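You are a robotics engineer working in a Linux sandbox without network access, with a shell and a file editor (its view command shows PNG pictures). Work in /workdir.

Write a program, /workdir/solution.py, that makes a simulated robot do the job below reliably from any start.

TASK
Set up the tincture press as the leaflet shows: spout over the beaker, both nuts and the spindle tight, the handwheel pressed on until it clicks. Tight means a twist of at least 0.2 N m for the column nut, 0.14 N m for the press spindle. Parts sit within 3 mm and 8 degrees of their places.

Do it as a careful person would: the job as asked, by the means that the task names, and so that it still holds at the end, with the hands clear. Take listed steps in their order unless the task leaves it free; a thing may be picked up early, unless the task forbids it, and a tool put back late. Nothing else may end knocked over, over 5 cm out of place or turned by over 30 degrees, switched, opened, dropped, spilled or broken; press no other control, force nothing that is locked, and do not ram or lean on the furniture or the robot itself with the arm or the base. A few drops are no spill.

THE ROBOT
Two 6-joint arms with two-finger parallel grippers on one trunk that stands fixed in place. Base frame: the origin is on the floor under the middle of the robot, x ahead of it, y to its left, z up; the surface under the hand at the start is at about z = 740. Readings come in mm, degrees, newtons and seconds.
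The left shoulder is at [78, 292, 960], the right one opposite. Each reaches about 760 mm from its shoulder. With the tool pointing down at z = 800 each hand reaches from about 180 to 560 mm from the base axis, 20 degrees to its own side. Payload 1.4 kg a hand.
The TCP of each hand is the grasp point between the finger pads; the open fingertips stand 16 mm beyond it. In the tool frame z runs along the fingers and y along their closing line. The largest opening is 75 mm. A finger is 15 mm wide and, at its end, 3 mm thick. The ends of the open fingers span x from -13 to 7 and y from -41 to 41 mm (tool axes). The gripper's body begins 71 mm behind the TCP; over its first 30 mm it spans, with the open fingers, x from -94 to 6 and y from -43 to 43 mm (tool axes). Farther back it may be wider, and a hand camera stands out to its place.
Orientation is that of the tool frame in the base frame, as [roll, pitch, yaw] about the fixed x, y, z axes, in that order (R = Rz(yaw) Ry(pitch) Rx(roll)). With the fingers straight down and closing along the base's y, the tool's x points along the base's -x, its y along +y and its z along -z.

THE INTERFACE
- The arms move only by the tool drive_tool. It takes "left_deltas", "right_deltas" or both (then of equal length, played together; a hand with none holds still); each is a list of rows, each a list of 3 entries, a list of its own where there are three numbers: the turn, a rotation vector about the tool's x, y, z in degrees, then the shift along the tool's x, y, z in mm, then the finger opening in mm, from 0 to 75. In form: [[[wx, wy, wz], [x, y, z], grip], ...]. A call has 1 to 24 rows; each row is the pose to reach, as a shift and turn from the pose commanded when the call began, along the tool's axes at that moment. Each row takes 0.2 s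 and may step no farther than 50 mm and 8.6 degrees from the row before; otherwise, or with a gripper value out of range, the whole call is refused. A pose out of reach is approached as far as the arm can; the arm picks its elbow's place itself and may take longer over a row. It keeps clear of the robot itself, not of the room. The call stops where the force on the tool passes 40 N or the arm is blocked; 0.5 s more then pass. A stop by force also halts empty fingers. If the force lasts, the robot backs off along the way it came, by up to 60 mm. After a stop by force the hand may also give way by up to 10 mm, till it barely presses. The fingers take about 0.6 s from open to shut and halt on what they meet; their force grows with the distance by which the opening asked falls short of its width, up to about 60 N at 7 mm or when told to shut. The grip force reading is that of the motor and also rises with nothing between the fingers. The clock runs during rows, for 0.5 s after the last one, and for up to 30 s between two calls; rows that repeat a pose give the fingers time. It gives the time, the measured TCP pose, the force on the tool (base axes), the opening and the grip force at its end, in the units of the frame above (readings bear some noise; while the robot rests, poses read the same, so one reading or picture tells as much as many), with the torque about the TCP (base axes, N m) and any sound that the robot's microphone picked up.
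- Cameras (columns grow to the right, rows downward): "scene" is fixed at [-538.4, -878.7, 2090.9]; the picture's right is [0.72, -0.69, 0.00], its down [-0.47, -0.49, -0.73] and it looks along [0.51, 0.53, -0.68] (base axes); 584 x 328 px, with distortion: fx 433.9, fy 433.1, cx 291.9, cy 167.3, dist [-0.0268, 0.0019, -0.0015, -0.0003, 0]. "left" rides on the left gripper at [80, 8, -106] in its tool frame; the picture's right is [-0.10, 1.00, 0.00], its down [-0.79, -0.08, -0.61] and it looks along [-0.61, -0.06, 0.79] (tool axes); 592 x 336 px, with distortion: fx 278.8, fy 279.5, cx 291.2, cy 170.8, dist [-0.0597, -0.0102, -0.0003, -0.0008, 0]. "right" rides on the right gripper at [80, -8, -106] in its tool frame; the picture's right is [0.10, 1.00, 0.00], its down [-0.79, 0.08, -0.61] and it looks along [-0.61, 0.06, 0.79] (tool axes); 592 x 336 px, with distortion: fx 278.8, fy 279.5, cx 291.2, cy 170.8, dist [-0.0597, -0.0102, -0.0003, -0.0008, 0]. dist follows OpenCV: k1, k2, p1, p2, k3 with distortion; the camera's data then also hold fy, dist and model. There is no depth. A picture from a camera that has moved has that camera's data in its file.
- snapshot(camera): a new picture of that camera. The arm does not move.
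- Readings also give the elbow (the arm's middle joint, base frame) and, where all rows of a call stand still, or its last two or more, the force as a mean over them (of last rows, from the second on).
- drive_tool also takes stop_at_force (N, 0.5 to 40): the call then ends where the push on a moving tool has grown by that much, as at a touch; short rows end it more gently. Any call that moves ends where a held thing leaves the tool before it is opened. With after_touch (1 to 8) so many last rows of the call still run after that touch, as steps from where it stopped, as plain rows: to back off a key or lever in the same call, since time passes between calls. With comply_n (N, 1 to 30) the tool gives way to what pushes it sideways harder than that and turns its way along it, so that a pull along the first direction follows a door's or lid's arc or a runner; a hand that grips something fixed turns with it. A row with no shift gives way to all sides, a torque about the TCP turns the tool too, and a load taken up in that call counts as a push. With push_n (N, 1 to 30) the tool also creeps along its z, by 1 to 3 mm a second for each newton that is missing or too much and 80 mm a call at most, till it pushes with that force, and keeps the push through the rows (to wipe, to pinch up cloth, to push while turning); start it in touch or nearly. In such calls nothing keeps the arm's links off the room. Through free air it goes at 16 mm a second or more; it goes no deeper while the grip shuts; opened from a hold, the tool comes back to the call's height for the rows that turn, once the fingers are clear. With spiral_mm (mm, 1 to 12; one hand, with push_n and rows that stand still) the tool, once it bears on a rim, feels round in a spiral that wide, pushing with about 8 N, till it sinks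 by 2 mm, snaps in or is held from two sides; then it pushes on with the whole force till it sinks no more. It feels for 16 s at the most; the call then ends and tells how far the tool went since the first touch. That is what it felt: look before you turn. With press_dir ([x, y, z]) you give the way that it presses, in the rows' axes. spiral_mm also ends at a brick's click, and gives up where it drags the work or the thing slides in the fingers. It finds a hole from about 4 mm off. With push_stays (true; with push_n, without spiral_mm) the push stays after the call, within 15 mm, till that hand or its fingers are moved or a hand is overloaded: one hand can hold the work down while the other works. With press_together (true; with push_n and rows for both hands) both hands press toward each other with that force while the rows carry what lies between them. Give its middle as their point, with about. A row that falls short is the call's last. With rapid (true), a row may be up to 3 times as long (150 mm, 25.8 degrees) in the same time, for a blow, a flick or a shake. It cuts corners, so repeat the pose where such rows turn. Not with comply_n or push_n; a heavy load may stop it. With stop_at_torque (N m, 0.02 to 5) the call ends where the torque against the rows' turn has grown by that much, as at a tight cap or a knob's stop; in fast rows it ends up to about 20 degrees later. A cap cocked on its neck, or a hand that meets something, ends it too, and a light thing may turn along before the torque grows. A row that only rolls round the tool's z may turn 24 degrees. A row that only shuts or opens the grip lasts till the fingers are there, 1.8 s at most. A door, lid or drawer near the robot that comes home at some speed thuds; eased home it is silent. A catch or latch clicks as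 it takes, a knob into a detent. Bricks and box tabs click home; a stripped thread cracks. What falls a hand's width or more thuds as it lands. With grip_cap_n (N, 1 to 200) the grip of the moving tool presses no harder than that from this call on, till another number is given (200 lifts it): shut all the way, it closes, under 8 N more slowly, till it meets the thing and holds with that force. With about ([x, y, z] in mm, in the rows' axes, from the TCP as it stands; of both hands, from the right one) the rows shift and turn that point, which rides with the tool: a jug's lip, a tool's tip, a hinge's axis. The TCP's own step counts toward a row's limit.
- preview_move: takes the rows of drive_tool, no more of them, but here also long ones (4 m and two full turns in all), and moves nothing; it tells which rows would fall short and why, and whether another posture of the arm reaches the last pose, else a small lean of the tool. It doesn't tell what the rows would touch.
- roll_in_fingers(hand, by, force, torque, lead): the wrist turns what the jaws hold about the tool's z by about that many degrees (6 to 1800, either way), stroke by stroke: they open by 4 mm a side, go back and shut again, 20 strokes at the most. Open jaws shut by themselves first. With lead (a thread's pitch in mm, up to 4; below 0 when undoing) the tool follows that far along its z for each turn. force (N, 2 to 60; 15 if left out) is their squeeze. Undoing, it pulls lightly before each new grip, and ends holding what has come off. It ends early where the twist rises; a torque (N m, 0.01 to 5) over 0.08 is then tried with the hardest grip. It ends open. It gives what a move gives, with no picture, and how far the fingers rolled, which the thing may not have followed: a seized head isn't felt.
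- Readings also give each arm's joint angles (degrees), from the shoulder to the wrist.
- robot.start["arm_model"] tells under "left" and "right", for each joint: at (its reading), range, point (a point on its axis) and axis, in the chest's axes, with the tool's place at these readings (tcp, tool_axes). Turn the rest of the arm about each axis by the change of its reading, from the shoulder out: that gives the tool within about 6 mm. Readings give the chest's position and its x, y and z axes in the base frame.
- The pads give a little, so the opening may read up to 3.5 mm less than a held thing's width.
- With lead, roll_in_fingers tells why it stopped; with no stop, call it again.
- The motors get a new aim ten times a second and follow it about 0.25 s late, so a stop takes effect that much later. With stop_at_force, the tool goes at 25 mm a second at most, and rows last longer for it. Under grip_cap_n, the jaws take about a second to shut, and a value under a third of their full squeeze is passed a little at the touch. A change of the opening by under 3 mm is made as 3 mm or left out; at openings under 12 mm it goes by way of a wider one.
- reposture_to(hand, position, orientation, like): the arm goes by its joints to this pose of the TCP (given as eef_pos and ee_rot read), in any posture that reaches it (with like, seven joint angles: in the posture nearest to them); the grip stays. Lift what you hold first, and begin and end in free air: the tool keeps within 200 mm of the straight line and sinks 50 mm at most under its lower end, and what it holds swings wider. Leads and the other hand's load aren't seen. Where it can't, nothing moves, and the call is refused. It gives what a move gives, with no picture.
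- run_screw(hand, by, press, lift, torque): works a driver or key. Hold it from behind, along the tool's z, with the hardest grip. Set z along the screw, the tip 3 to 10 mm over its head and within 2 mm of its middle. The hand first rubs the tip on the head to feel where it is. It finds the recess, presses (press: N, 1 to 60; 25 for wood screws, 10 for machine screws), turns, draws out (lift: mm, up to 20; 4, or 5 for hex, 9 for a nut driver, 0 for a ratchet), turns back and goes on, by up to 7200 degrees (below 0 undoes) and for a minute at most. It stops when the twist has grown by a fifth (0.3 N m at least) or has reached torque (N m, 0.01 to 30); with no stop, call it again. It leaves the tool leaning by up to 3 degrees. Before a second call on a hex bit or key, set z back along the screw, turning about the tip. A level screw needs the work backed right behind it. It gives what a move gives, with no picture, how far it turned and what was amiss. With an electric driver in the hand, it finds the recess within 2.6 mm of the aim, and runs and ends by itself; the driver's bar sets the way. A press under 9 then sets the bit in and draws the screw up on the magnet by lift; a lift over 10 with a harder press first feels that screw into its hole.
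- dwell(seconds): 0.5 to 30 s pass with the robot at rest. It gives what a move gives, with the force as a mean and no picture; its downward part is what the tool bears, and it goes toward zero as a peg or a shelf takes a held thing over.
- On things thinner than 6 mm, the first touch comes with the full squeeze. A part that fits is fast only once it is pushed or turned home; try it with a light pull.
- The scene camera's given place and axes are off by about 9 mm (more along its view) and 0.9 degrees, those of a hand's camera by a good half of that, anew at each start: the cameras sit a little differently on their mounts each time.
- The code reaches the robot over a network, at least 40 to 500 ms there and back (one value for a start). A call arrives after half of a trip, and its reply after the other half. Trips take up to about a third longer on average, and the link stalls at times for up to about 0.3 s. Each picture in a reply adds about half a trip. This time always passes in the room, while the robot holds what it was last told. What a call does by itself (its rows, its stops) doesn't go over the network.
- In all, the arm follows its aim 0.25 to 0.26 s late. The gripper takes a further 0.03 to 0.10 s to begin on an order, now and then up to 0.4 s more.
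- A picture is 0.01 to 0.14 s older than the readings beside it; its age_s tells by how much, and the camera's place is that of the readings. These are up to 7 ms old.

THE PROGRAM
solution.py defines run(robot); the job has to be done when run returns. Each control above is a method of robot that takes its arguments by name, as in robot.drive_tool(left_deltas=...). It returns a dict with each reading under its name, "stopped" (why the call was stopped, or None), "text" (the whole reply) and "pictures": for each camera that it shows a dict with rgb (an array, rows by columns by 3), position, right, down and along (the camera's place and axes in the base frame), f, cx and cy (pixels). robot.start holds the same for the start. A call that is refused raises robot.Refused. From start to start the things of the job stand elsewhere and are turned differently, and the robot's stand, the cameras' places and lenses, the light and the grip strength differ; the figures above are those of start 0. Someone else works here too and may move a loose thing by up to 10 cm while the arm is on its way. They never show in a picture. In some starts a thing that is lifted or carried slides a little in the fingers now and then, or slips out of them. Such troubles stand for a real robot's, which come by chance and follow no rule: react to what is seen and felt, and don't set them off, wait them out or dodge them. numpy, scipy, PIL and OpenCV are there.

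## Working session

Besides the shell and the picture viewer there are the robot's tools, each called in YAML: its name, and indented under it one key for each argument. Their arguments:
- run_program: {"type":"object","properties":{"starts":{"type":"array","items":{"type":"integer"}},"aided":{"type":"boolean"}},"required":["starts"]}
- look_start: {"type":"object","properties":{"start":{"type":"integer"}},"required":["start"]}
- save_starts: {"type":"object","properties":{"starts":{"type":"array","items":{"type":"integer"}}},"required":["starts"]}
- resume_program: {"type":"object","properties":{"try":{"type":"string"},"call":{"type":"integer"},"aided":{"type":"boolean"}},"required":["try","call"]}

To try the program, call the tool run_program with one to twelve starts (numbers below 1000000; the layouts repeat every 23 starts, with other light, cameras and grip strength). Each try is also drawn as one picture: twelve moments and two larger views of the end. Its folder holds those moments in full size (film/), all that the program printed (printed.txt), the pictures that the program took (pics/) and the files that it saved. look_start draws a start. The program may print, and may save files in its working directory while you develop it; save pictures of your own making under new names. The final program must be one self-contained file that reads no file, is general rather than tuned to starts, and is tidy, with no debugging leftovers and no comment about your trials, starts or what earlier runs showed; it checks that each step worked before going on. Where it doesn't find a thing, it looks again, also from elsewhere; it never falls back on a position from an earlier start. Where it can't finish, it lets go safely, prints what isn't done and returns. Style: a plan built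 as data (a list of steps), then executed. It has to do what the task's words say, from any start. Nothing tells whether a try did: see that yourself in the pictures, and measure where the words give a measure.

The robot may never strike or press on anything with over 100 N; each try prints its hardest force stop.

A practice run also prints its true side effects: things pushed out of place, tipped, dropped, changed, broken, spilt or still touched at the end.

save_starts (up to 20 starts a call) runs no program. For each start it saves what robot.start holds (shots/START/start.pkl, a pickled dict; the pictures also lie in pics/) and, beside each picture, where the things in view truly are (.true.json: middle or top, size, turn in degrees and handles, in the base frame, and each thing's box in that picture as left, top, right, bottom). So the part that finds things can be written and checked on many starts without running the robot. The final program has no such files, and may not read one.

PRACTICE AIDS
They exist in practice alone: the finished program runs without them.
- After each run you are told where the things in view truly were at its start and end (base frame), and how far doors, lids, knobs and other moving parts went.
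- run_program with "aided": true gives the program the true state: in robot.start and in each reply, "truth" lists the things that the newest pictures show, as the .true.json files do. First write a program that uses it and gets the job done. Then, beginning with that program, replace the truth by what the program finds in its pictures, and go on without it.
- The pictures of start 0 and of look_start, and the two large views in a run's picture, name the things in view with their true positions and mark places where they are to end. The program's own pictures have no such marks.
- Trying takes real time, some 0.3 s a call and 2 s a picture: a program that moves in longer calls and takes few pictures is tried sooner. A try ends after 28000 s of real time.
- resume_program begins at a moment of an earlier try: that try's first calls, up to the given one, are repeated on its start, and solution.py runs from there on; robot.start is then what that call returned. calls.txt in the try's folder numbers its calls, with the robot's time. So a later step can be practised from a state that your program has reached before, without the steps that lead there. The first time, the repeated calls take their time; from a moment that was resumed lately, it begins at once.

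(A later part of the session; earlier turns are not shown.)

```bash
cd /workdir; sed -n 151,300p src/f_planning.py; cat src/g_finding.py src/h_scout.py
```

```text
        near = norm(points - apply(T, shape.middle)) - radii < shape.radius + 40
        found = np.full(near.shape, 40.0)
        found[near] = shape.distance(apply(inverse(T), points[near])) - np.broadcast_to(radii, near.shape)[near]
        return found.min(-1)

    def clearances(self, side, q, opening, skip=(), load=None):
        """Per posture: the distances from the table, from unknown furniture, the platform and each thing."""
        points, radii = arm_balls(side, q, opening)
        if load is not None:
            points = np.concatenate([points, apply(forward(side, q), load)], -2)
            radii = np.r_[radii, np.zeros(len(load))]
        points, height = points.astype(np.float32), points[..., 2] - radii - TABLE
        room = np.maximum(70 + 0.45 * height - self.outside(points) - radii, height - 280)
        platform = self.gaps(points[:, 6:], (radii + np.where(radii > 34, 22, 6))[6:], PLATFORM, pose())
        return np.stack([height.min(-1), room.min(-1), platform]
                        + [self.gaps(points, radii, thing.shape, thing.pose)
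                           for thing in self.things if thing not in skip and not isinstance(thing.parent, Arm)], -1)

    def costs(self, side, stages, opening, skip=()):
        """Adds to the candidates' awkwardness how near they come to the things."""
        costs = awkwardness(side, *stages)
        flat, open_ones = costs.reshape(-1), np.flatnonzero(np.isfinite(costs))
        for part in np.array_split(open_ones, 1 + len(open_ones) // 300) if len(open_ones) else ():
            gaps = np.min([self.clearances(side, solve(side, hands.reshape(-1, 4, 4)[part]), opening, skip)
                           for hands in stages], 0)
            flat[part] += 2 * np.exp(-np.maximum(gaps[:, 2:], 0) / 6).sum(1) + np.maximum(-gaps[:, 1], 0) / 15
            flat[part[(gaps[:, 0] < 0.5) | (gaps[:, 2:].min(1) < 0.5)]] = np.inf
        return flat.reshape(costs.shape)

    def table_costs(self, side, thing, places, grips):
        """For each place and grip: taking the thing up or setting it down."""
        hands = places[..., None, :, :] @ grips
        return self.costs(side, (hands, raised(hands, 20), backed_off(hands, 35), backed_off(hands, 70)),
                          HANDLING[thing.kind].wide, [thing])

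    def seat_costs(self, side, thing, seats, grips, rise):
        """For each seat and grip: lowering the thing from `rise` above it and drawing the hand back."""
        hands = seats[:, None] @ grips
        return self.costs(side, (hands, raised(hands, rise), backed_off(hands, 15), backed_off(hands, 30)),
                          HANDLING[thing.kind].loose, [thing])

    def sweeps(self, side, thing, T, grips, sink, rise, longest):
        """For each grip: the cost of the best stroke round the upright thing at T, its first yaw and its last."""
        handling = HANDLING[thing.kind]
        hands = (T @ handling.spins)[:, None] @ grips
        turning = self.costs(side, [hands, raised(hands, -sink)], handling.loose, [thing])
        coming = self.costs(side, [raised(hands, rise), backed_off(hands, 15), backed_off(hands, 32)],
                            handling.loose, [thing])
        free = turning < np.minimum(turning.min(0) + 2, 9)
        steps = np.cumprod([np.roll(free, k, 0) for k in range(1 + int(longest / 7.5))], 0).sum(0) - 1
        costs = np.where(steps > 3, (turning + coming) / 2 + 25 / np.maximum(steps, 1), np.inf)
        first, each = costs.argmin(0), np.arange(len(grips))
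        return costs[first, each], ANY_TURN[first], ANY_TURN[first] - 7.5 * steps[first, each]

    def stops(self, thing, keep_off=()):
        """Poses in which a part could wait on the table, per spot and yaw, and what the crowding there costs."""
        gaps = np.min([*keep_off, *(apart_from(other.skin) for other in self.standing(thing))], 0)
        spots = CELLS[::5, ::5][((gaps > 15) & (self.off_table < -15))[::5, ::5]]
        places = shifted(lying(thing.kind, 0, 0, ANY_TURN[::2]), np.c_[spots, np.zeros(len(spots))][:, None])
        feet = apply(places, foot_of(thing)[::2])
        gap = on_map(gaps, feet).min(-1)
        crowding = np.where((gap > 8) & (on_map(self.off_table, feet).max(-1) < 10), np.exp(-gap.clip(0) / 20), np.inf)
        left, right = (np.abs(reach_of(side, spots) - 330).clip(70) for side in SIGN)
        costs, chosen = np.minimum(crowding, 1.5).mean(1) * 200, []
        for far in (np.maximum(left, right), left, right) * 3:
            if np.isfinite(costs.min(initial=np.inf)):
                chosen.append((costs + far).argmin())
                costs[norm(spots - spots[chosen[-1]]) < 50] = np.inf
        return places[chosen], crowding[chosen]

    def margins(self, arm, q, opening):
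        load = None if arm.held is None else apply(arm.held.local, arm.held.shape.skin)
        gaps = self.clearances(arm.side, q, opening, load=load)
        gaps[:, 1] += 40
        own, radii = arm_balls(arm.side, q, opening)
        other, other_radii = arm_balls(arm.other.side, arm.other.stance.true_joints(), arm.other.opening)
        big, other_big = radii > 5, other_radii > 5
        apart = norm(own[:, big, None] - other[other_big]) - radii[big, None] - other_radii[other_big]
        return np.minimum(gaps.min(1), apart.min((1, 2)) - 50)

    def vantage(self, arm, points, elevations, distances, crosswise=False):
        """A posture from which the arm's camera sees the points; if asked, from another side than the other one's."""
        target, other = points.mean(0), arm.other
        azimuth, elevation, distance, aside, below = grid(np.arange(0, 360, 15.0), elevations, distances,
                                                          [-24, 0, 24], [12, 20]).T
        eyes = target + distance[:, None] * (rot_z(azimuth) @ rot_y(-elevation))[..., 0]
        hands = hand_pose(np.zeros(3), azimuth + 180 + aside, 52 - elevation + below)
        q = solve(arm.side, shifted(hands, eyes - apply(hands, arm.mount.local[:3, 3])))
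        across = np.abs(heading(azimuth - bearing(apply(other.pose, other.mount.local[:3, 3]) - target))[:, 1])
        costs = (distance / 250 / (0.3 + (across if crosswise else 1)) + np.abs(elevation - elevations[1]) / 80
                 + np.exp(-slack(q) / 6) + norm(q - arm.joints) / 600)
        order = [k for k in np.argsort(costs) if slack(q[k]) > 5][:400]
        balls, radii = arm_balls(other.side, other.stance.true_joints(), other.opening)
        best = (np.inf, None)
        for k in order:
            if costs[k] < best[0] and self.margins(arm, q[k][None], 0)[0] > 25:
                rays = unit(eyes[k] - points)[:, None]
                to_balls = balls - points[:, None]
                along = np.clip((to_balls * rays).sum(-1), 0, distance[k])
                hidden = (norm(to_balls - along[..., None] * rays) < 0.8 * radii + 3).any(1)
                for thing in self.things:
                    to_local = inverse(thing.pose)
                    hidden |= thing.shape.hides(apply(to_local, eyes[k]), apply(to_local, points + 16 * rays[:, 0]))
                best = min(best, (costs[k] + 3 * hidden.mean(), k))
        return None if best[1] is None else q[best[1]]

    def route(self, arm, goal, opening):
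        """The shortest of some paths through the joints' space that keeps clear of everything."""
        start = arm.stance.true_joints()
        ends = forward(arm.side, np.array([start, goal]))[:, :3, 3]
        at_ends = np.minimum(self.margins(arm, np.array([start, goal]), opening), 30)
        lifts = np.array([[0, a, b, -a - b, 0, 0] for a, b in (
            (0, 0), (-8, 4), (-12, 0), (-18, 10), (-22, 0), (0, -14), (-12, -14), (-32, 22), (-35, 5), (-55, 30),
            (-55, 10), (-25, -20), (-75, 40))])
        nodes = [np.clip(q + lifts, LOW + 3, HIGH - 3) for q in (start, goal)]
        nodes[0][0], nodes[1][0] = start, goal

        @functools.lru_cache(maxsize=None)
        def shortfall(a, b):
            qa, qb = nodes[a[0]][a[1]], nodes[b[0]][b[1]]
            q = np.linspace(qa, qb, 2 + int(np.abs(qb - qa).max() / 2.5))
            wanted = np.minimum((at_ends + 0.2 * norm(forward(arm.side, q)[:, None, :3, 3] - ends)).min(1), 33) - 4
            return (wanted - self.margins(arm, q, opening)).max()

        def waypoints(path):
            return [nodes[end][k] for end, k in path]

        def flaw(path):
            worst = 0.0
            for leg in (0, 2, 1):
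                worst = max(worst, shortfall(path[leg], path[leg + 1]) if worst < 12 else 0)
            return worst

        paths = [((0, 0), (0, a), (1, b), (1, 0)) for a in range(len(lifts)) for b in range(len(lifts))]
        paths.sort(key=lambda path: norm(np.diff(waypoints(path), axis=0)).sum())
        best = next((path for path in paths if flaw(path) <= 0), None) or min(paths, key=flaw)
        if flaw(best) >= 12:
            raise Setback("no free path")
        return np.array(waypoints(best))


# ---------------------------------------------------------------- finding the parts

# Brightness, red against green and yellow against blue, as logarithms and compared with the table.
TONES = {"block": (-0.8, 0.51, 0.51), "plate": (-0.7, -0.58, -0.99), "herb": (-1.0, -0.19, 0.3),
         "wheel": (-1.35, -0.04, -0.15), "piston": (0.15, -0.04, -0.11), "base": (-1.0, 0.33, 0.3),
         "rest": (-0.5, 0.22, 0.35), "pan": (-0.2, -0.06, -0.18), "bar": (0.25, -0.06, -0.18),
         "basket": (-0.85, -0.01, -0.02), "nut": (-0.45, 0.24, 0.95), "spindle": (-0.1, -0.06, -0.16),
         "beaker": (-0.05, -0.1, -0.15)}
LANDMARKS = ("block", "plate", "herb", "wheel", "piston", "rest")
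# The yaws that a part's footprint tells apart, and the further turns that only its edges do.
YAWS = {"base": ((0, 30, 60, 90, 120, 150), span(180, 6)), "bar": (span(87, 6), (0, -3, 3)),
        "rest": (span(45, 15), (0, -7, 7)), "spindle": (span(85, 10), (0, -5, 5, 180, 175, 185)),
        "pan": ((0,), span(180, 10))}
IN_REACH = np.min([reach_of(side, CELLS) for side in SIGN], 0) < 790


def from_above(view, height, others=()):
    """The picture's tones over the table's cells, as if all in it were at one height, and which cells it shows."""
    points = apply(inverse(view.camera()), np.dstack([CELLS, np.full(CELLS.shape[:2], TABLE + height)]))
    uv = view.project(points)
    tones = np.log(view.sample(uv) + 8) @ np.array([[1 / 3, 1, 0.5], [1 / 3, -1, 0.5], [1 / 3, 0, -1]], np.float32)
    depth = np.minimum(view.depths(others)[view.index(uv)], 800)
    return tones, view.shows(uv) & (points[..., 2] > 40) & (norm(points) < depth)


def table_tone(views):
    """The commonest tone where the table is bound to be."""
    middle = (np.abs(CELLS[..., 0] - 430) < 190) & (np.abs(CELLS[..., 1]) < 450)
    return np.median(np.vstack([tones[shown & middle] for tones, shown in (from_above(v, 0) for v in views)]), 0)


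@functools.lru_cache(maxsize=None)
def footprint(kind, yaw):
    """Masks of the cells that a part covers, and of those just around it."""
    shape = SHAPES[kind]
    steps = span(1.1 * shape.radius + 20, CELL)
    body = np.zeros((len(steps), len(steps)), np.uint8)
    for solid in shape.solids[:3 if kind == "spindle" else 1]:
        points = 0.85 * apply(lying(kind, 0, 0, yaw), np.vstack(solid.skin()))[:, 1::-1]
        cv2.fillConvexPoly(body, cv2.convexHull((16 * (points - steps[0]) / CELL).astype(np.int32)), 1, shift=4)
    apart = CELL * cv2.distanceTransform(1 - body, cv2.DIST_L2, 3) - 0.15 * shape.high[1]
    return [(mask / mask.sum()).astype(np.float32) for mask in (body, (apart > 5) & (apart < 18))]


def colour_fit(views, kind, yaws, others):
    """For each yaw and cell: how much it looks like a part of that colour with bare table around it."""
    tone = np.array(TONES[kind])
    height = 11 if kind == "spindle" else 0.6 * SHAPES[kind].solids[0].corners()[:, 2].max()
    layers = np.zeros((3, *CELLS.shape[:2]), np.float32)
    for view in views:
        tones, shown = from_above(view, height, others)
        shown = shown * (300 / np.maximum(norm(CELLS - view.camera()[:2, 3]), 300)) ** 2
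        alike, bare, shaded = (np.exp(-0.5 * np.square((tones - view.arm.table_tone - mean) / spread).sum(-1))
                               for mean, spread in ((tone, [0.45, 0.035, 0.045] + np.abs(tone) * [0, 0.2, 0.22]),
                                                    (0, (0.35, 0.04, 0.05)), (0, (0.7, 0.045, 0.06))))
        layers += shown * np.array([np.ones(bare.shape), np.maximum(alike - bare, 0), shaded])

    def share(layer, mask):
        return cv2.filter2D(layer / np.maximum(layers[0], 0.3), -1, mask) / np.maximum(
            cv2.filter2D(np.minimum(layers[0] / 0.3, 1), -1, mask), 0.7)

    return np.array([share(layers[1], body) * share(layers[2], around) ** 2
                     for body, around in (footprint(kind, yaw) for yaw in yaws)])


def edge_fit(views, thing, others):
    """How well a thing's outline meets edges at best when it is shifted over the table, and its pose there."""
    reach = 8 + 0.15 * thing.shape.radius + 0.3 * min(thing.shape.height, 70)
    shifts = grid(*[span(reach, max(reach / 9, 2))] * 2).astype(np.float32)
    total, count, T = 0.0, 0.0, thing.pose
    for view in views:
        points, directions, _ = view.outline(thing, others)
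        if len(points) >= 14:
            every = 1 + len(points) // 90
            uv, normals, moves = view.linearise(inverse(view.camera()), apply(T, points[::every]),
                                                directions[::every] @ T[:3, :3].T)
            weight = len(points) * norm(moves).mean() ** 2
            total += weight * view.edge_score(uv + np.tensordot(shifts, moves[:, :2], (1, 1)), normals, 2.0).mean(1)
            count += weight
    return (total.max() / count, shifted(T, np.r_[shifts[total.argmax()], 0])) if count else (0.0, T)


def sightings(views, kind, allowed, others=(), most=4):
    """Scores and poses of what may be a part of that kind among the allowed cells, the best first."""
    yaws, turns = YAWS.get(kind, ((0,), (0,)))
    maps = colour_fit(views, kind, yaws, others)
    colour, found = maps.max(0) * allowed, []
    floor = max(0.03, 0.3 * colour.max())
    while len(found) < most and colour.max() > floor:
        cell = best_of(-colour)
        yaw = yaws[maps[(slice(None), *cell)].argmax()]
        edges, T = max((edge_fit(views, Thing(kind, lying(kind, *CELLS[cell], yaw + turn)), others) for turn in turns),
                       key=lambda fit: fit[0])
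        found.append((colour[cell] * (edges / 0.3) ** 2, T))
        colour[norm(CELLS - CELLS[cell]) < 15 + SHAPES[kind].radius] = 0
    return sorted(found, key=lambda entry: -entry[0])


def line_up(belief, views, kinds, together):
    """Learns the arms' errors roughly, from boldly coloured parts that several pictures show."""
    seen = [(score, view, Thing(kind, T)) for kind in kinds for view in views
            for score, T in sightings([view], kind, IN_REACH, most=2) if score > 0.25]
    seen.sort(key=lambda entry: -entry[0])
    pixels = np.array([view.pixels(thing.middle) for _, view, thing in seen])
    marks = [next(k for k, (_, _, first) in enumerate(seen)
                  if first.kind == thing.kind and norm(first.middle - thing.middle) < together) for _, _, thing in seen]
    firsts, marks = np.unique(marks, return_inverse=True)
    places = np.array([seen[k][2].middle for k in firsts])
    arms = list(dict.fromkeys(view.arm for view in views))
    roots = [np.linalg.cholesky(offset_prior(arm.side)) for arm in arms]

    def misses(x):
        for arm, root, error in zip(arms, roots, x[:12].reshape(2, 6)):
            arm.offset = root @ error
        points = (places + np.c_[x[12:].reshape(-1, 2), np.zeros(len(places))])[marks]
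        shown = {view: view.pixels(points) for view in views}
        return np.array([shown[view][k] for k, (_, view, _) in enumerate(seen)]) - pixels

    x = np.zeros(12 + 2 * len(places))
    for doubt in (40, 15, 5, 3):
        weights = 0.5 / np.hypot(1, norm(misses(x)) / doubt) ** 2
        x = least_squares(lambda x: np.r_[(misses(x) * weights[:, None]).ravel(), x[:12], x[12:] / 200], x).x
    misses(x)
    for arm in arms:
        belief.reset(arm, 0.2 * offset_prior(arm.side))


def pick_out(belief, views, thing, allowed):
    """Looks for a part among the allowed cells. Where one place stands out, puts it there; else lists the likely ones."""
    others, facing = [other for other in belief.things if other is not thing], thing.pose[:3, 0]
    for other in others:
        if other.parent is None:
            allowed = allowed & (apart_from(other.skin) > 6)
    before, found = belief.saved(thing), []
    for score, T in sightings(views, thing.kind, allowed, others)[:3]:
        if score > 0.03 and not any(norm(middle - Thing(thing.kind, T).middle) < 40 for _, middle, _ in found):
            alike = likenesses(thing.kind, T)
            belief.put(thing, None, alike[(alike[:, :3, 0] @ facing).argmax()], doubt_on_table(thing.kind, 6))
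            weights = np.array([len(view.outline(thing, others)[0]) / norm(view.camera()[:3, 3] - thing.middle) ** 3
                                for view in views])
            order = np.argsort(-weights)[:4]
            supports = [belief.match(views[k], thing, 0.4) for k in order]
            thing.support = supports @ weights[order] / (weights[order].sum() + 1e-12)
            found.append((score * thing.support, thing.middle, belief.saved(thing)))
            belief.restore(before)
    found.sort(key=lambda entry: -entry[0])
    best, rival = ([sure for sure, _, _ in found] + [0, 0])[:2]
    if best > 0.085 and (best > 2.5 * rival or thing.kind == "nut"):
        belief.restore(found[0][2])
        return True, []
    return False, [middle for _, middle, _ in found]


# ---------------------------------------------------------------- looking and getting about

# Pairs of hand poses (x, y, yaw, pitch) from which the two cameras see all of the table between them.
LOOKOUTS = (((337, 460, -30, 0), (337, -140, -30, 0)), ((380, 300, -35, 3), (380, -380, -60, 8)),
            ((330, 380, -5, 12), (340, -330, -28, 12)), ((260, 330, 10, 0), (280, -340, 0, 0)),
            ((337, 140, 25, 0), (337, -460, 30, 0)))
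SEARCH_POINTS = grid([290.0, 470, 650], span(500, 200), [TABLE + 10])


class Scout:
    """Keeps track of where things are, and takes the arms past them."""

    def __init__(self, robot):
        self.belief, self.link = Belief(), Link(robot)
        self.things, self.room = self.belief.things, Room(self.belief.things)
        self.arms = [Arm(self.link, side, self.belief) for side in SIGN]
        self.arms[0].other, self.arms[1].other = self.arms[::-1]
        self.parts = [Thing(kind, pose()) for kind in TONES for _ in range(2 if kind == "nut" else 1)]
        self.base, self.views = self.part("base"), []

    def part(self, kind):
        return next(thing for thing in self.parts if thing.kind == kind)

    def see(self, arms, *wanted, guesses=None):
        """Takes pictures and updates the wanted things, then whatever else shows well. Guesses are for the last."""
        self.views = [arm.look() for arm in arms]
        for thing in self.things:
            thing.support = 0.0
        for view in self.views:
            for thing in dict.fromkeys(wanted):
                tried = guesses if thing is wanted[-1] and thing.support < 0.4 else None
                thing.support = max(thing.support, self.belief.match(view, thing, 0.4, tried))
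            for thing in self.things:
                if thing not in wanted and norm(thing.middle - view.camera()[:3, 3]) < 420:
                    thing.support = max(thing.support, self.belief.match(view, thing, 0.65))
        return all(thing.support >= 0.4 for thing in wanted)

    def travel(self, arm, goal, opening=None):
        """Takes the arm to a pose or a posture along a free path."""
        q = solve(arm.side, goal) if goal.ndim == 2 else goal
        if slack(q) < -5:
            raise Setback("a pose is out of reach")
        path = self.room.route(arm, q, arm.opening if opening is None else max(opening, arm.opening))
        arm.droop = np.zeros(6)
        rows = arm.led(arm.pace(path - arm.offset - arm.stance.play))
        arm.run(rows + rows[-1:], opening)

    def park(self, arm):
        """Takes the arm up and aside, out of the other one's way."""
        angles = SIGN[arm.side] * np.array([20.0, 45, 70, 0])
        q = solve(arm.side, hand_pose(shoulder(arm.side) + 200 * heading(angles) + 70 * UP, angles, 10))
        q = q[np.minimum(self.room.margins(arm, q, 75), 30).argmax()]
        if norm(q - arm.joints) > 15:
            self.travel(arm, q)

    def withdraw(self, arm, distance):
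        """Draws the hand back from what it is near, as far as the arm's reach allows."""
        ways = [way(arm.pose, share * distance) for share in (1, 0.7, 0.4) for way in (backed_off, raised)]
        for T in ways:
            if slack(solve(arm.side, T)) > -2:
                return arm.glide(T, speed=10)
        rows = arm.led(arm.pace(np.array([arm.joints, arm.joints - [0, distance / 7, 0, 0, 0, 0]]), 10))
        arm.run(rows + rows[-1:])

    def survey(self):
        """Looks over the table, learns the cameras' places and the arms' errors, and finds the parts."""
        for arm in self.arms:
            x, y, z = arm.pose[:3, 3]
            arm.regain(solve(arm.side, hand_pose([x, y, max(z, 995)], 0, 8 if z < 1010 else 15)))
        views = []
        for pair in LOOKOUTS:
            goals = [solve(arm.side, hand_pose([x, y, 1000], yaw, pitch)) for arm, (x, y, yaw, pitch) in zip(self.arms, pair)]
            drive({arm: (arm.pace(np.array([arm.aim, q])) + [q], 75) for arm, q in zip(self.arms, goals)})
            views += [arm.look() for arm in self.arms]
        for k, arm in enumerate(self.arms):
            arm.mount.local = find_mount(views[k::2], arm.nominal)
            for view, beside in zip(views[k::2], views[1 - k::2]):
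                view.cover_robot(beside.stance)
            arm.table_tone = table_tone(views[k::2])
        line_up(self.belief, views, LANDMARKS, 110)
        line_up(self.belief, views, LANDMARKS + ("nut",), 35)
        with self.belief.recalling(views):
            unclear = [thing for thing in self.parts if not pick_out(self.belief, views, thing, IN_REACH)[0]]
        for arm in self.arms:
            self.belief.loosen(arm, np.full(6, 0.3))
        for thing in unclear:
            if self.base in self.things:
                self.room.mark_free()
            self.search(thing, views, IN_REACH)
        if self.base not in self.things:
            raise Setback("the base is nowhere to be seen")
        self.room.mark_free()

    def search(self, thing, views, allowed):
        """Looks for a part in some pictures, then more closely at likely places, then all over the table."""
        views, examined, last_seen = list(views), [], thing.middle if thing in self.things else np.zeros(3)
        everywhere = list(SEARCH_POINTS[np.argsort(norm(SEARCH_POINTS - last_seen))])
        while True:
            with self.belief.recalling(views):
                found, likely = pick_out(self.belief, views, thing, allowed if len(examined) < 2 else IN_REACH)
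            if found:
                return True
            points = [point for point in likely[:2] + [last_seen] * (thing in self.things) + everywhere
                      if all(norm(point - other) > 70 for other in examined)]
            if not points or len(examined) > 16:
                return False
            examined.append(points[0])
            views += self.examine(points[0], 230 + 1.2 * thing.shape.radius)

    def examine(self, point, distance):
        """A picture of a point from above, if an arm can get one."""
        for arm in sorted(self.arms, key=lambda arm: reach_of(arm.side, point)):
            if arm.held is None and reach_of(arm.side, point) < 800:
                self.park(arm.other)
                q = self.room.vantage(arm, point + grid([-25, 25], [-25, 25], [0]), [35, 52, 66],
                                      distance * np.array([1, 1.2, 1.5]))
                if q is not None:
                    self.travel(arm, q, 75)
                    self.see([arm])
                    return self.views
        return []

    def confirm(self, arm, thing):
        """Looks whether a part, and those beside it, still lie where they did. Tells whether all of them do."""
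        before, stance = thing.pose, arm.stance
        if thing.parent is not None:
            return self.see([arm], self.base, thing) or thing.support >= 0.4
        self.belief.loosen(thing, doubt_on_table(thing.kind, 4))
        self.see([arm])
        view, unmoved = self.views[0], True
        for other in self.room.standing(thing):
            whole = len(other.shape.outline(apply(inverse(other.pose), view.camera()[:3, 3]))[0])
            if (other.support < 0.35 and norm(other.middle - thing.middle) < 200
                    and len(view.outline(other, self.things)[0]) > 0.45 * whole):
                was = other.middle
                pick_out(self.belief, [view], other, norm(CELLS - was[:2]) < 130)
                unmoved &= norm(other.middle - was) < 15
        if not self.search(thing, [view], norm(CELLS - thing.middle[:2]) < 130):
            raise Setback(f"the {thing.kind} is nowhere to be seen")
        return unmoved and arm.stance is stance and row_length(before, thing.pose, 15, 15) < 1
```

```bash
cd /workdir; cat src/i_carrier.py; cat src/k_plan.py
```

```text
# ---------------------------------------------------------------- taking, setting down and drawing over the table

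RELAY = 1.5  # the cost of setting a part down and taking it up once more
STEP = 15.0
# Points on top of the low parts where a fingertip can draw them along.
TOUCH_POINTS = {"bar": ((0, 0, 22), (-72, 0, 17.8), (72, 0, 17.8)), "plate": ((0, 0, 10),), "nut": ((0, 0, 14),),
                "wheel": ((0, 0, 18),), "block": ((0, 0, 24),), "piston": ((0, 0, 29.5),), "pan": ((0, 0, 10),),
                "spindle": ((-12.8, 0, 67.5),), "herb": ((0, 0, 47),)}


@dataclass
class Haul:
    """A way to draw a part over the table: by which of its points, with which hand pose, and through which poses."""
    cost: float
    point: np.ndarray
    path: np.ndarray
    in_the_way: list
    arm: Arm = None
    hand: np.ndarray = None


class Carrier(Scout):
    """Moves parts about on the table and gets them into the right hand."""

    def __init__(self, robot):
        super().__init__(robot)
        self.whim, self.chance, self.waiting = 0.0, np.random.default_rng(0), set()

    def best(self, costs, whim=0.0):
        """The index of the least cost; after a setback, of one of the lesser ones."""
        if np.isinf(costs.min(initial=np.inf)):
            raise Setback("the arms cannot get there")
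        return best_of(costs + (self.whim + whim) * self.chance.random(costs.shape))

    def see_held(self, arm, eyes, *others, slip=1.0):
        """Updates how the held part lies in the fingers, with a wider search if it has swung or slid."""
        thing = arm.held
        if thing.kind != "pan" and arm.opening < HANDLING[thing.kind].width - 8:
            raise Setback(f"the {thing.kind} slipped out of the fingers")
        self.belief.let_slip(thing, slip)
        self.see(eyes, *others, thing)
        if thing.support < 0.55:
            swings = [pose(rot_y(angle), [0, 0, 8 + slide]) @ pose(p=[0, 0, -8]) @ thing.local
                      for angle in span(24, 6) for slide in (0, 5)]
            if thing.kind == "pan":
                swings += [inverse(arm.pose) @ turned(thing.pose, angle, arm.pose[:3, 3]) for angle in span(30, 5)]
            self.belief.let_slip(thing, 2)
            thing.support = max(thing.support, self.belief.match(self.views[0], thing, max(thing.support + 0.08, 0.4), swings))
        return thing.support >= 0.4

    def grasp(self, arm, thing, grip):
        """Takes up the part that the hand hovers over."""
        handling, lift = HANDLING[thing.kind], 20 if thing.parent is None else 35
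        arm.glide(backed_off(thing.pose @ grip, 22))
        self.see([arm], thing)
        arm.glide(thing.pose @ grip, speed=8)
        if norm(arm.pose[:3, 3] - (thing.pose @ grip)[:3, 3]) > 2:
            arm.settle(thing.pose @ grip)
        self.see([arm], thing)
        arm.jaws(0, 5, grip_cap_n=handling.force)
        local = inverse(arm.pose) @ thing.pose
        if not -5 < arm.opening - handling.width < 3:
            arm.jaws(handling.wide)
            raise Setback(f"the jaws missed the {thing.kind}")
        local[1, 3] = inverse(grip)[1, 3]
        self.belief.put(thing, arm, local, (1.5, 1.5, 1, 2, 2, 2))
        arm.held = thing
        arm.glide(raised(arm.pose, lift), backed_off(raised(arm.pose, lift), 50 - lift), speed=15)
        if not self.see_held(arm, [arm]) and thing.kind == "pan":
            raise Setback("the pan is not in the fingers")

    def take(self, thing, onward):
        """Takes a part with the arm and grip that suit best; `onward()` gives, per arm and grip, the cost of going on."""
        handling, moves = HANDLING[thing.kind], 0
        if thing not in self.things and not self.search(thing, [], IN_REACH):
            raise Setback(f"the {thing.kind} is nowhere to be seen")
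        for attempt in range(10):
            places = likenesses(thing.kind, thing.pose)
            costs = np.array([self.room.table_costs(arm.side, thing, places, handling.grips) for arm in self.arms])
            if costs.min() > 4.5 and thing.parent is None and moves < 6 and self.free_up(thing):
                moves += 1
                continue
            a, k, g = self.best(costs + onward(costs.min(1))[:, None], max(attempt - moves - 1, 0))
            arm, grip = self.arms[a], inverse(thing.pose) @ places[k] @ handling.grips[g]
            self.park(arm.other)
            self.travel(arm, backed_off(thing.pose @ grip, 70), handling.wide)
            if self.confirm(arm, thing):
                self.grasp(arm, thing, grip)
                return arm
        raise Setback(f"the {thing.kind} could not be taken")

    def let_go(self, arm, parent, T, spread):
        """Opens the jaws on the held part, which then stands at T, and draws the hand back."""
        thing = arm.held
        arm.jaws(HANDLING[thing.kind].loose, 3)
        self.belief.put(thing, parent, T if parent is None else inverse(parent.pose) @ T, spread)
        arm.held = None
        self.withdraw(arm, 30)

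    def set_down(self, arm, places, extra):
        """Sets the held part down in the one of those poses that suits best, given an extra cost for each."""
        thing = arm.held
        place = places[self.best(self.room.table_costs(arm.side, thing, places, inverse(thing.local)[None])[..., 0] + extra)]
        self.park(arm.other)
        self.travel(arm, raised(place @ inverse(thing.local), 30))
        self.see_held(arm, [arm])
        arm.bear([place @ inverse(thing.local)], thing.local[:3, 3], -1.5 * UP, speed=8, shake=1.2)
        arm.relax()
        self.let_go(arm, None, pose(place[:3, :3], [*thing.position[:2], place[2, 3]]), doubt_on_table(thing.kind, 3))
        self.see([arm], thing)

    def nearest_side(self, thing):
        return min(SIGN, key=lambda side: reach_of(side, thing.middle))

    def fetch(self, thing, seating):
        """Gets a part into a hand that can seat it, if need be by way of the table. `seating` prices an arm's grips."""
        grips = HANDLING[thing.kind].grips
        direct = np.array([seating(arm.side, grips) for arm in self.arms])
        alike = 1 if thing.kind == "spindle" else min(24, len(HANDLING[thing.kind].turns))

        def relays():
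            places, crowding = self.room.stops(thing)
            there = np.array([self.room.table_costs(arm.side, thing, places, grips) for arm in self.arms])
            later = (there + direct[:, None, None]).min((0, 3)).reshape(-1, alike, 24 // alike).min(1)
            return places, there, np.tile(later, alike) + crowding + RELAY

        def onward(taking):
            if (taking + direct).min() < taking.min() + direct.min() + RELAY:
                return direct
            _, there, later = relays()
            return np.minimum(direct, (there + later[..., None]).min((1, 2), initial=np.inf))

        for relayed in range(4):
            arm = thing.parent if isinstance(thing.parent, Arm) else self.take(thing, onward)
            grip = inverse(thing.local)[None]
            cost = seating(arm.side, grip)[0] - relayed
            if cost < direct.min() + RELAY:
                return arm
            places, _, later = relays()
            if cost < (self.room.table_costs(arm.side, thing, places, grip)[..., 0] + later).min(initial=np.inf):
                return arm
            self.set_down(arm, places, later)
        raise Setback(f"no grip on the {thing.kind} suits its seat")

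    def put_aside(self, thing, keep_off):
        places, crowding = self.room.stops(thing, [keep_off])
        there = np.array([self.room.table_costs(arm.side, thing, places, HANDLING[thing.kind].grips) for arm in self.arms])
        arm = self.take(thing, lambda _: (there + crowding[..., None]).min((1, 2), initial=np.inf))
        self.set_down(arm, places, crowding + np.min([reach_of(side, places[..., 3]) for side in SIGN], 0) / 400)

    def holds(self, thing):
        """Points by which a part can be drawn, each with hand poses and their extra costs."""
        if thing is self.base:
            heights = (75, 95, 115, 135)
            grips = np.vstack([pinch(height, 8, PITCHES[4::2]) for height in heights])
            for at in COLUMNS:
                hands = (thing.pose @ pose(rot_z(ANY_TURN[::2]), [*at, 0]))[:, None] @ grips
                yield np.r_[at, 110], hands.reshape(-1, 4, 4), np.tile(np.repeat(heights, len(grips) // 4) / 60, 24)
        for point in np.array(TOUCH_POINTS.get(thing.kind, ()), float):
            hands = pokes(apply(thing.pose, point) + UP, ANY_TURN, [0, 15, 30, 40, 45, 50, 55, 59, 62], [0, 90, -90])
            yield point, hands, (180 - tilt_of(hands)) / 40

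    def plan_haul(self, thing, merit, worth):
        """The best way to draw a part to where `merit` is low, if it costs less than `worth`."""
        opening, foot, hauls, starts = 34 if thing is self.base else 0, foot_of(thing), [], {}
        maps = {other: apart_from(other.skin) for other in self.room.standing(thing)}
        movable = [other for other in maps if self.can_take(other)]
        lengths = STEP * np.arange(1, 21)
        for point, hands, extra in self.holds(thing):
            places = [thing.pose]
            for _ in lengths:
                places.append(drawn(thing.shape, places[-1], point, STEP * heading(np.arange(0, 360, 10.0))))
            places = np.stack(places[1:], 1)
            off_table = on_map(self.room.off_table, apply(places, np.array([thing.shape.middle, point]))).max(-1) > -15
            astray = self.room.outside(apply(places, foot)).max(-1) > 30
            costs = merit(places) + lengths / 400 + np.where(np.cumsum(off_table | astray, 1) > 0, np.inf, 0)
            met = {}
            for other, gaps in maps.items():
                wanted = np.minimum(on_map(gaps, apply(thing.pose, foot)).min() - 3, 5 + 0.05 * lengths)
                met[other] = np.cumsum(on_map(gaps, apply(places, foot)).min(-1) < wanted, 1) > 0
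                costs = costs + np.where(met[other], RELAY if other in movable else np.inf, 0)
            starts[tuple(point)] = [(hands, extra + self.room.costs(
                arm.side, [hands, backed_off(hands, 20), backed_off(hands, 50)], opening)) for arm in self.arms]
            hauls += [Haul(costs[way, step], point, places[way, :step + 1], [other for other in met if met[other][way, step]])
                      for way, step in np.argwhere(costs < worth)]
        hauls.sort(key=lambda haul: haul.cost)
        best, before = Haul(np.inf, None, None, []), thing.local
        least = min(costs.min() for each in starts.values() for _, costs in each) if starts else np.inf
        for haul in hauls[:40] + hauls[40:400:6]:
            for arm, (hands, costs) in zip(self.arms, starts[tuple(haul.point)]):
                kept = np.flatnonzero(haul.cost + costs < best.cost)
                costs = costs[kept]
                for thing.local in haul.path[[-1, len(haul.path) // 2]]:
                    there = shifted(hands[kept], apply(thing.local, haul.point) - apply(before, haul.point))
                    costs = costs + 0.5 * self.room.costs(arm.side, [there, backed_off(there, 35)], opening, haul.in_the_way)
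                thing.local = before
                if haul.cost + costs.min(initial=np.inf) < best.cost:
                    best = replace(haul, cost=haul.cost + costs.min(), arm=arm, hand=hands[kept[costs.argmin()]])
        return best if best.cost - least < worth + 1 else None

    def can_take(self, thing):
        """Whether a part is within easy reach and not itself waiting for room."""
        if thing.kind not in HANDLING or thing in self.waiting:
            return False
        hands = likenesses(thing.kind, thing.pose)[:, None] @ HANDLING[thing.kind].grips
        return any((awkwardness(side, hands)[tilt_of(hands) > 124] < 1.5).any() for side in SIGN)

    def haul(self, thing, merit, worth):
        """Clears the way and draws a part along, if a way is worth it. Tells whether one was."""
        for _ in range(8):
            haul = self.plan_haul(thing, merit, worth)
            if haul is None:
                return False
            if haul.in_the_way:
                swept = apart_from(apply(np.vstack([thing.pose[None], haul.path]), foot_of(thing)).reshape(-1, 3))
                self.put_aside(min(haul.in_the_way, key=lambda other: other.middle[0]), swept - 15)
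                continue
            hold = inverse(thing.pose) @ haul.hand
            self.park(haul.arm.other)
            self.travel(haul.arm, backed_off(haul.hand, 50), 34 if thing is self.base else 0)
            if self.see([haul.arm], thing) if thing is self.base else self.confirm(haul.arm, thing):
                self.drag(haul.arm, thing, haul.point, thing.pose @ hold, apply(haul.path[-1], haul.point))
                return True
            self.search(thing, self.views, norm(CELLS - thing.middle[:2]) < 130)
        raise Setback(f"the way for the {thing.kind} could not be cleared")

    def drag(self, arm, thing, point, hand, to):
        """Pinches the base by a column, or presses a fingertip on a part, and draws that point to a place."""
        way, tip = (to - apply(thing.pose, point)) * [1, 1, 0], apply(inverse(hand) @ thing.pose, point)
        arm.settle(hand, speed=8)
        if thing is self.base:
            force = 6 * unit(way)
            arm.jaws(0, 4, grip_cap_n=30)
        else:
            force = (2 + 0.5 * HANDLING[thing.kind].weight) * unit(way) - 4 * UP
            arm.bear([hand], tip, -4 * UP)
        for share in np.linspace(0, 1, 1 + math.ceil(norm(way) / 60))[1:]:
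            before = apply(arm.pose, tip)
            arm.bear([shifted(hand, share * way)], tip, force, speed=8)
            T = drawn(thing.shape, thing.pose, point, (apply(arm.pose, tip) - before) * [1, 1, 0])
            self.belief.put(thing, None, T, doubt_on_table(thing.kind, 4))
            if not self.see([arm], thing, guesses=[turned(T, angle, apply(T, point)) for angle in span(24, 6)]):
                break
        arm.relax()
        if thing is self.base:
            arm.jaws(34)
        self.withdraw(arm, 45)
        self.belief.loosen(thing, doubt_on_table(thing.kind, 2))
        if not self.see([arm], thing) or thing.support < 0.55:
            self.search(thing, self.views, norm(CELLS - thing.middle[:2]) < 130)

    def free_up(self, thing):
        """Draws a part nearer, or else takes away what stands before it. Tells whether there was a way to."""
        if not self.can_take(thing) and self.draw_near(thing):
            return True
        back = (shoulder(self.nearest_side(thing)) - thing.middle) * [1, 1, 0]
        lane = apart_from(np.vstack([thing.skin, thing.skin + unit(back) * np.clip(norm(back) - 450, 0, 170)])) - 45
        near = [other for other in self.room.standing(thing) if on_map(lane, other.skin).min() < 0 and self.can_take(other)]
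        if not near:
            return self.draw_near(thing)
        self.waiting.add(thing)
        try:
            self.put_aside(min(near, key=lambda other: on_map(lane, other.skin).min() - other.shape.height), lane)
        finally:
            self.waiting.remove(thing)
        return True

    def draw_near(self, thing):
        """Draws a part that no hand can take to where one can."""
        grips = HANDLING[thing.kind].grips
        spins = pose()[None] if thing.kind == "spindle" else HANDLING[thing.kind].spins[::1 + len(HANDLING[thing.kind].turns) // 16]
        hands = (spins[:, None] @ grips[::2]).reshape(-1, 4, 4)
        crowd = np.min([apart_from(other.skin) for other in self.room.standing(thing)], 0)

        def merit(places):
            tries = places[..., None, :, :] @ hands
            ease = np.min([awkwardness(side, tries) + ((180 - tilt_of(tries)) / 40) ** 2 for side in SIGN], (0, -1))
            return ease + 3 * np.exp(-on_map(crowd, apply(places, foot_of(thing))).min(-1).clip(0, None) / 15)

        return self.haul(thing, merit, 7)


# ---------------------------------------------------------------- the plan

@dataclass
class Step:
    says: str
    action: object
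    arguments: tuple = ()
    needed: bool = True


def make_plan():
    """The leaflet's steps in their order."""
    beaker = Seat("beaker", "base", 20, 4, at=BEAKER_RING)
    pan = Seat("pan", "base", 62, 6)
    plate = Seat("plate", "pan", 3, 12, aim=1.3)
    basket = Seat("basket", "plate", 0, 11)
    herb = Seat("herb", "basket", 10, 60, halt=29, slack=4, aim=2.5)
    piston = Seat("piston", "basket", 58, 12, slack=3)
    block = Seat("block", "piston", 25, 5, slack=3)
    bar = Seat("bar", "base", COLUMN_TOP, 27.5, holes=(-72, 72), reach=380, watched=True)
    nuts = [Seat("nut", "base", 196.3, 8.7, halt=8, slack=3, at=at, reach=390, watched=True, pitch=1.25) for at in COLUMNS]
    spindle = Seat("spindle", "bar", -15, 37, halt=20, slack=4, reach=340, watched=True, pitch=5)
    wheel = Seat("wheel", "spindle", 73, 12, slack=5.5, reach=360, watched=True)
    return [
        Step("find the parts", Fitter.survey),
        Step("draw the base near", Fitter.place_base, ([beaker, pan, plate, basket, herb, piston, block],), needed=False),
        Step("stand the beaker in the brass ring", Fitter.stack, (beaker,)),
        Step("set the drip pan in the steel ring, its spout over the beaker", Fitter.stack, (pan,)),
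        Step("lay the drain plate on the pan's pin", Fitter.stack, (plate,)),
        Step("stand the basket round the plate", Fitter.stack, (basket,)),
        Step("put the herb bundle in the basket", Fitter.stack, (herb,)),
        Step("put the piston in the basket", Fitter.stack, (piston,)),
        Step("set the pressure block on the piston", Fitter.stack, (block,)),
        Step("draw the base nearer", Fitter.place_base, ([bar, *nuts, spindle, wheel],), needed=False),
        Step("lay the crossbar on the columns", Fitter.stack, (bar,)),
        Step("tighten the first column nut", Fitter.screw_on, (nuts[0],)),
        Step("tighten the second column nut", Fitter.screw_on, (nuts[1],)),
        Step("screw the spindle in tight", Fitter.screw_on, (spindle,)),
        Step("press the handwheel on until it clicks", Fitter.press_on, (wheel,)),
        Step("take the hands clear", Fitter.clear_off),
    ]


def succeeds(action, *arguments):
    try:
        action(*arguments)
    except Setback as setback:
        print("Setback:", setback)
        return False
    return True


def carry_out(fitter, step):
    """Does a step; after a setback, frees the hands and goes about it a little differently."""
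    for fitter.whim in (0.0, 0.5, 1.0, 1.5, 2.0)[:5 if step.needed else 3]:
        if succeeds(step.action, fitter, *step.arguments):
            return True
        any(succeeds(fitter.recover) for _ in range(3))
    return False


def run(robot):
    fitter, plan = Fitter(robot), make_plan()
    for number, step in enumerate(plan):
        if not carry_out(fitter, step) and step.needed:
            succeeds(fitter.clear_off)
            print("Not done:", "; ".join(left.says for left in plan[number:-1] if left.needed))
            return
    print("The press is set up.")
```

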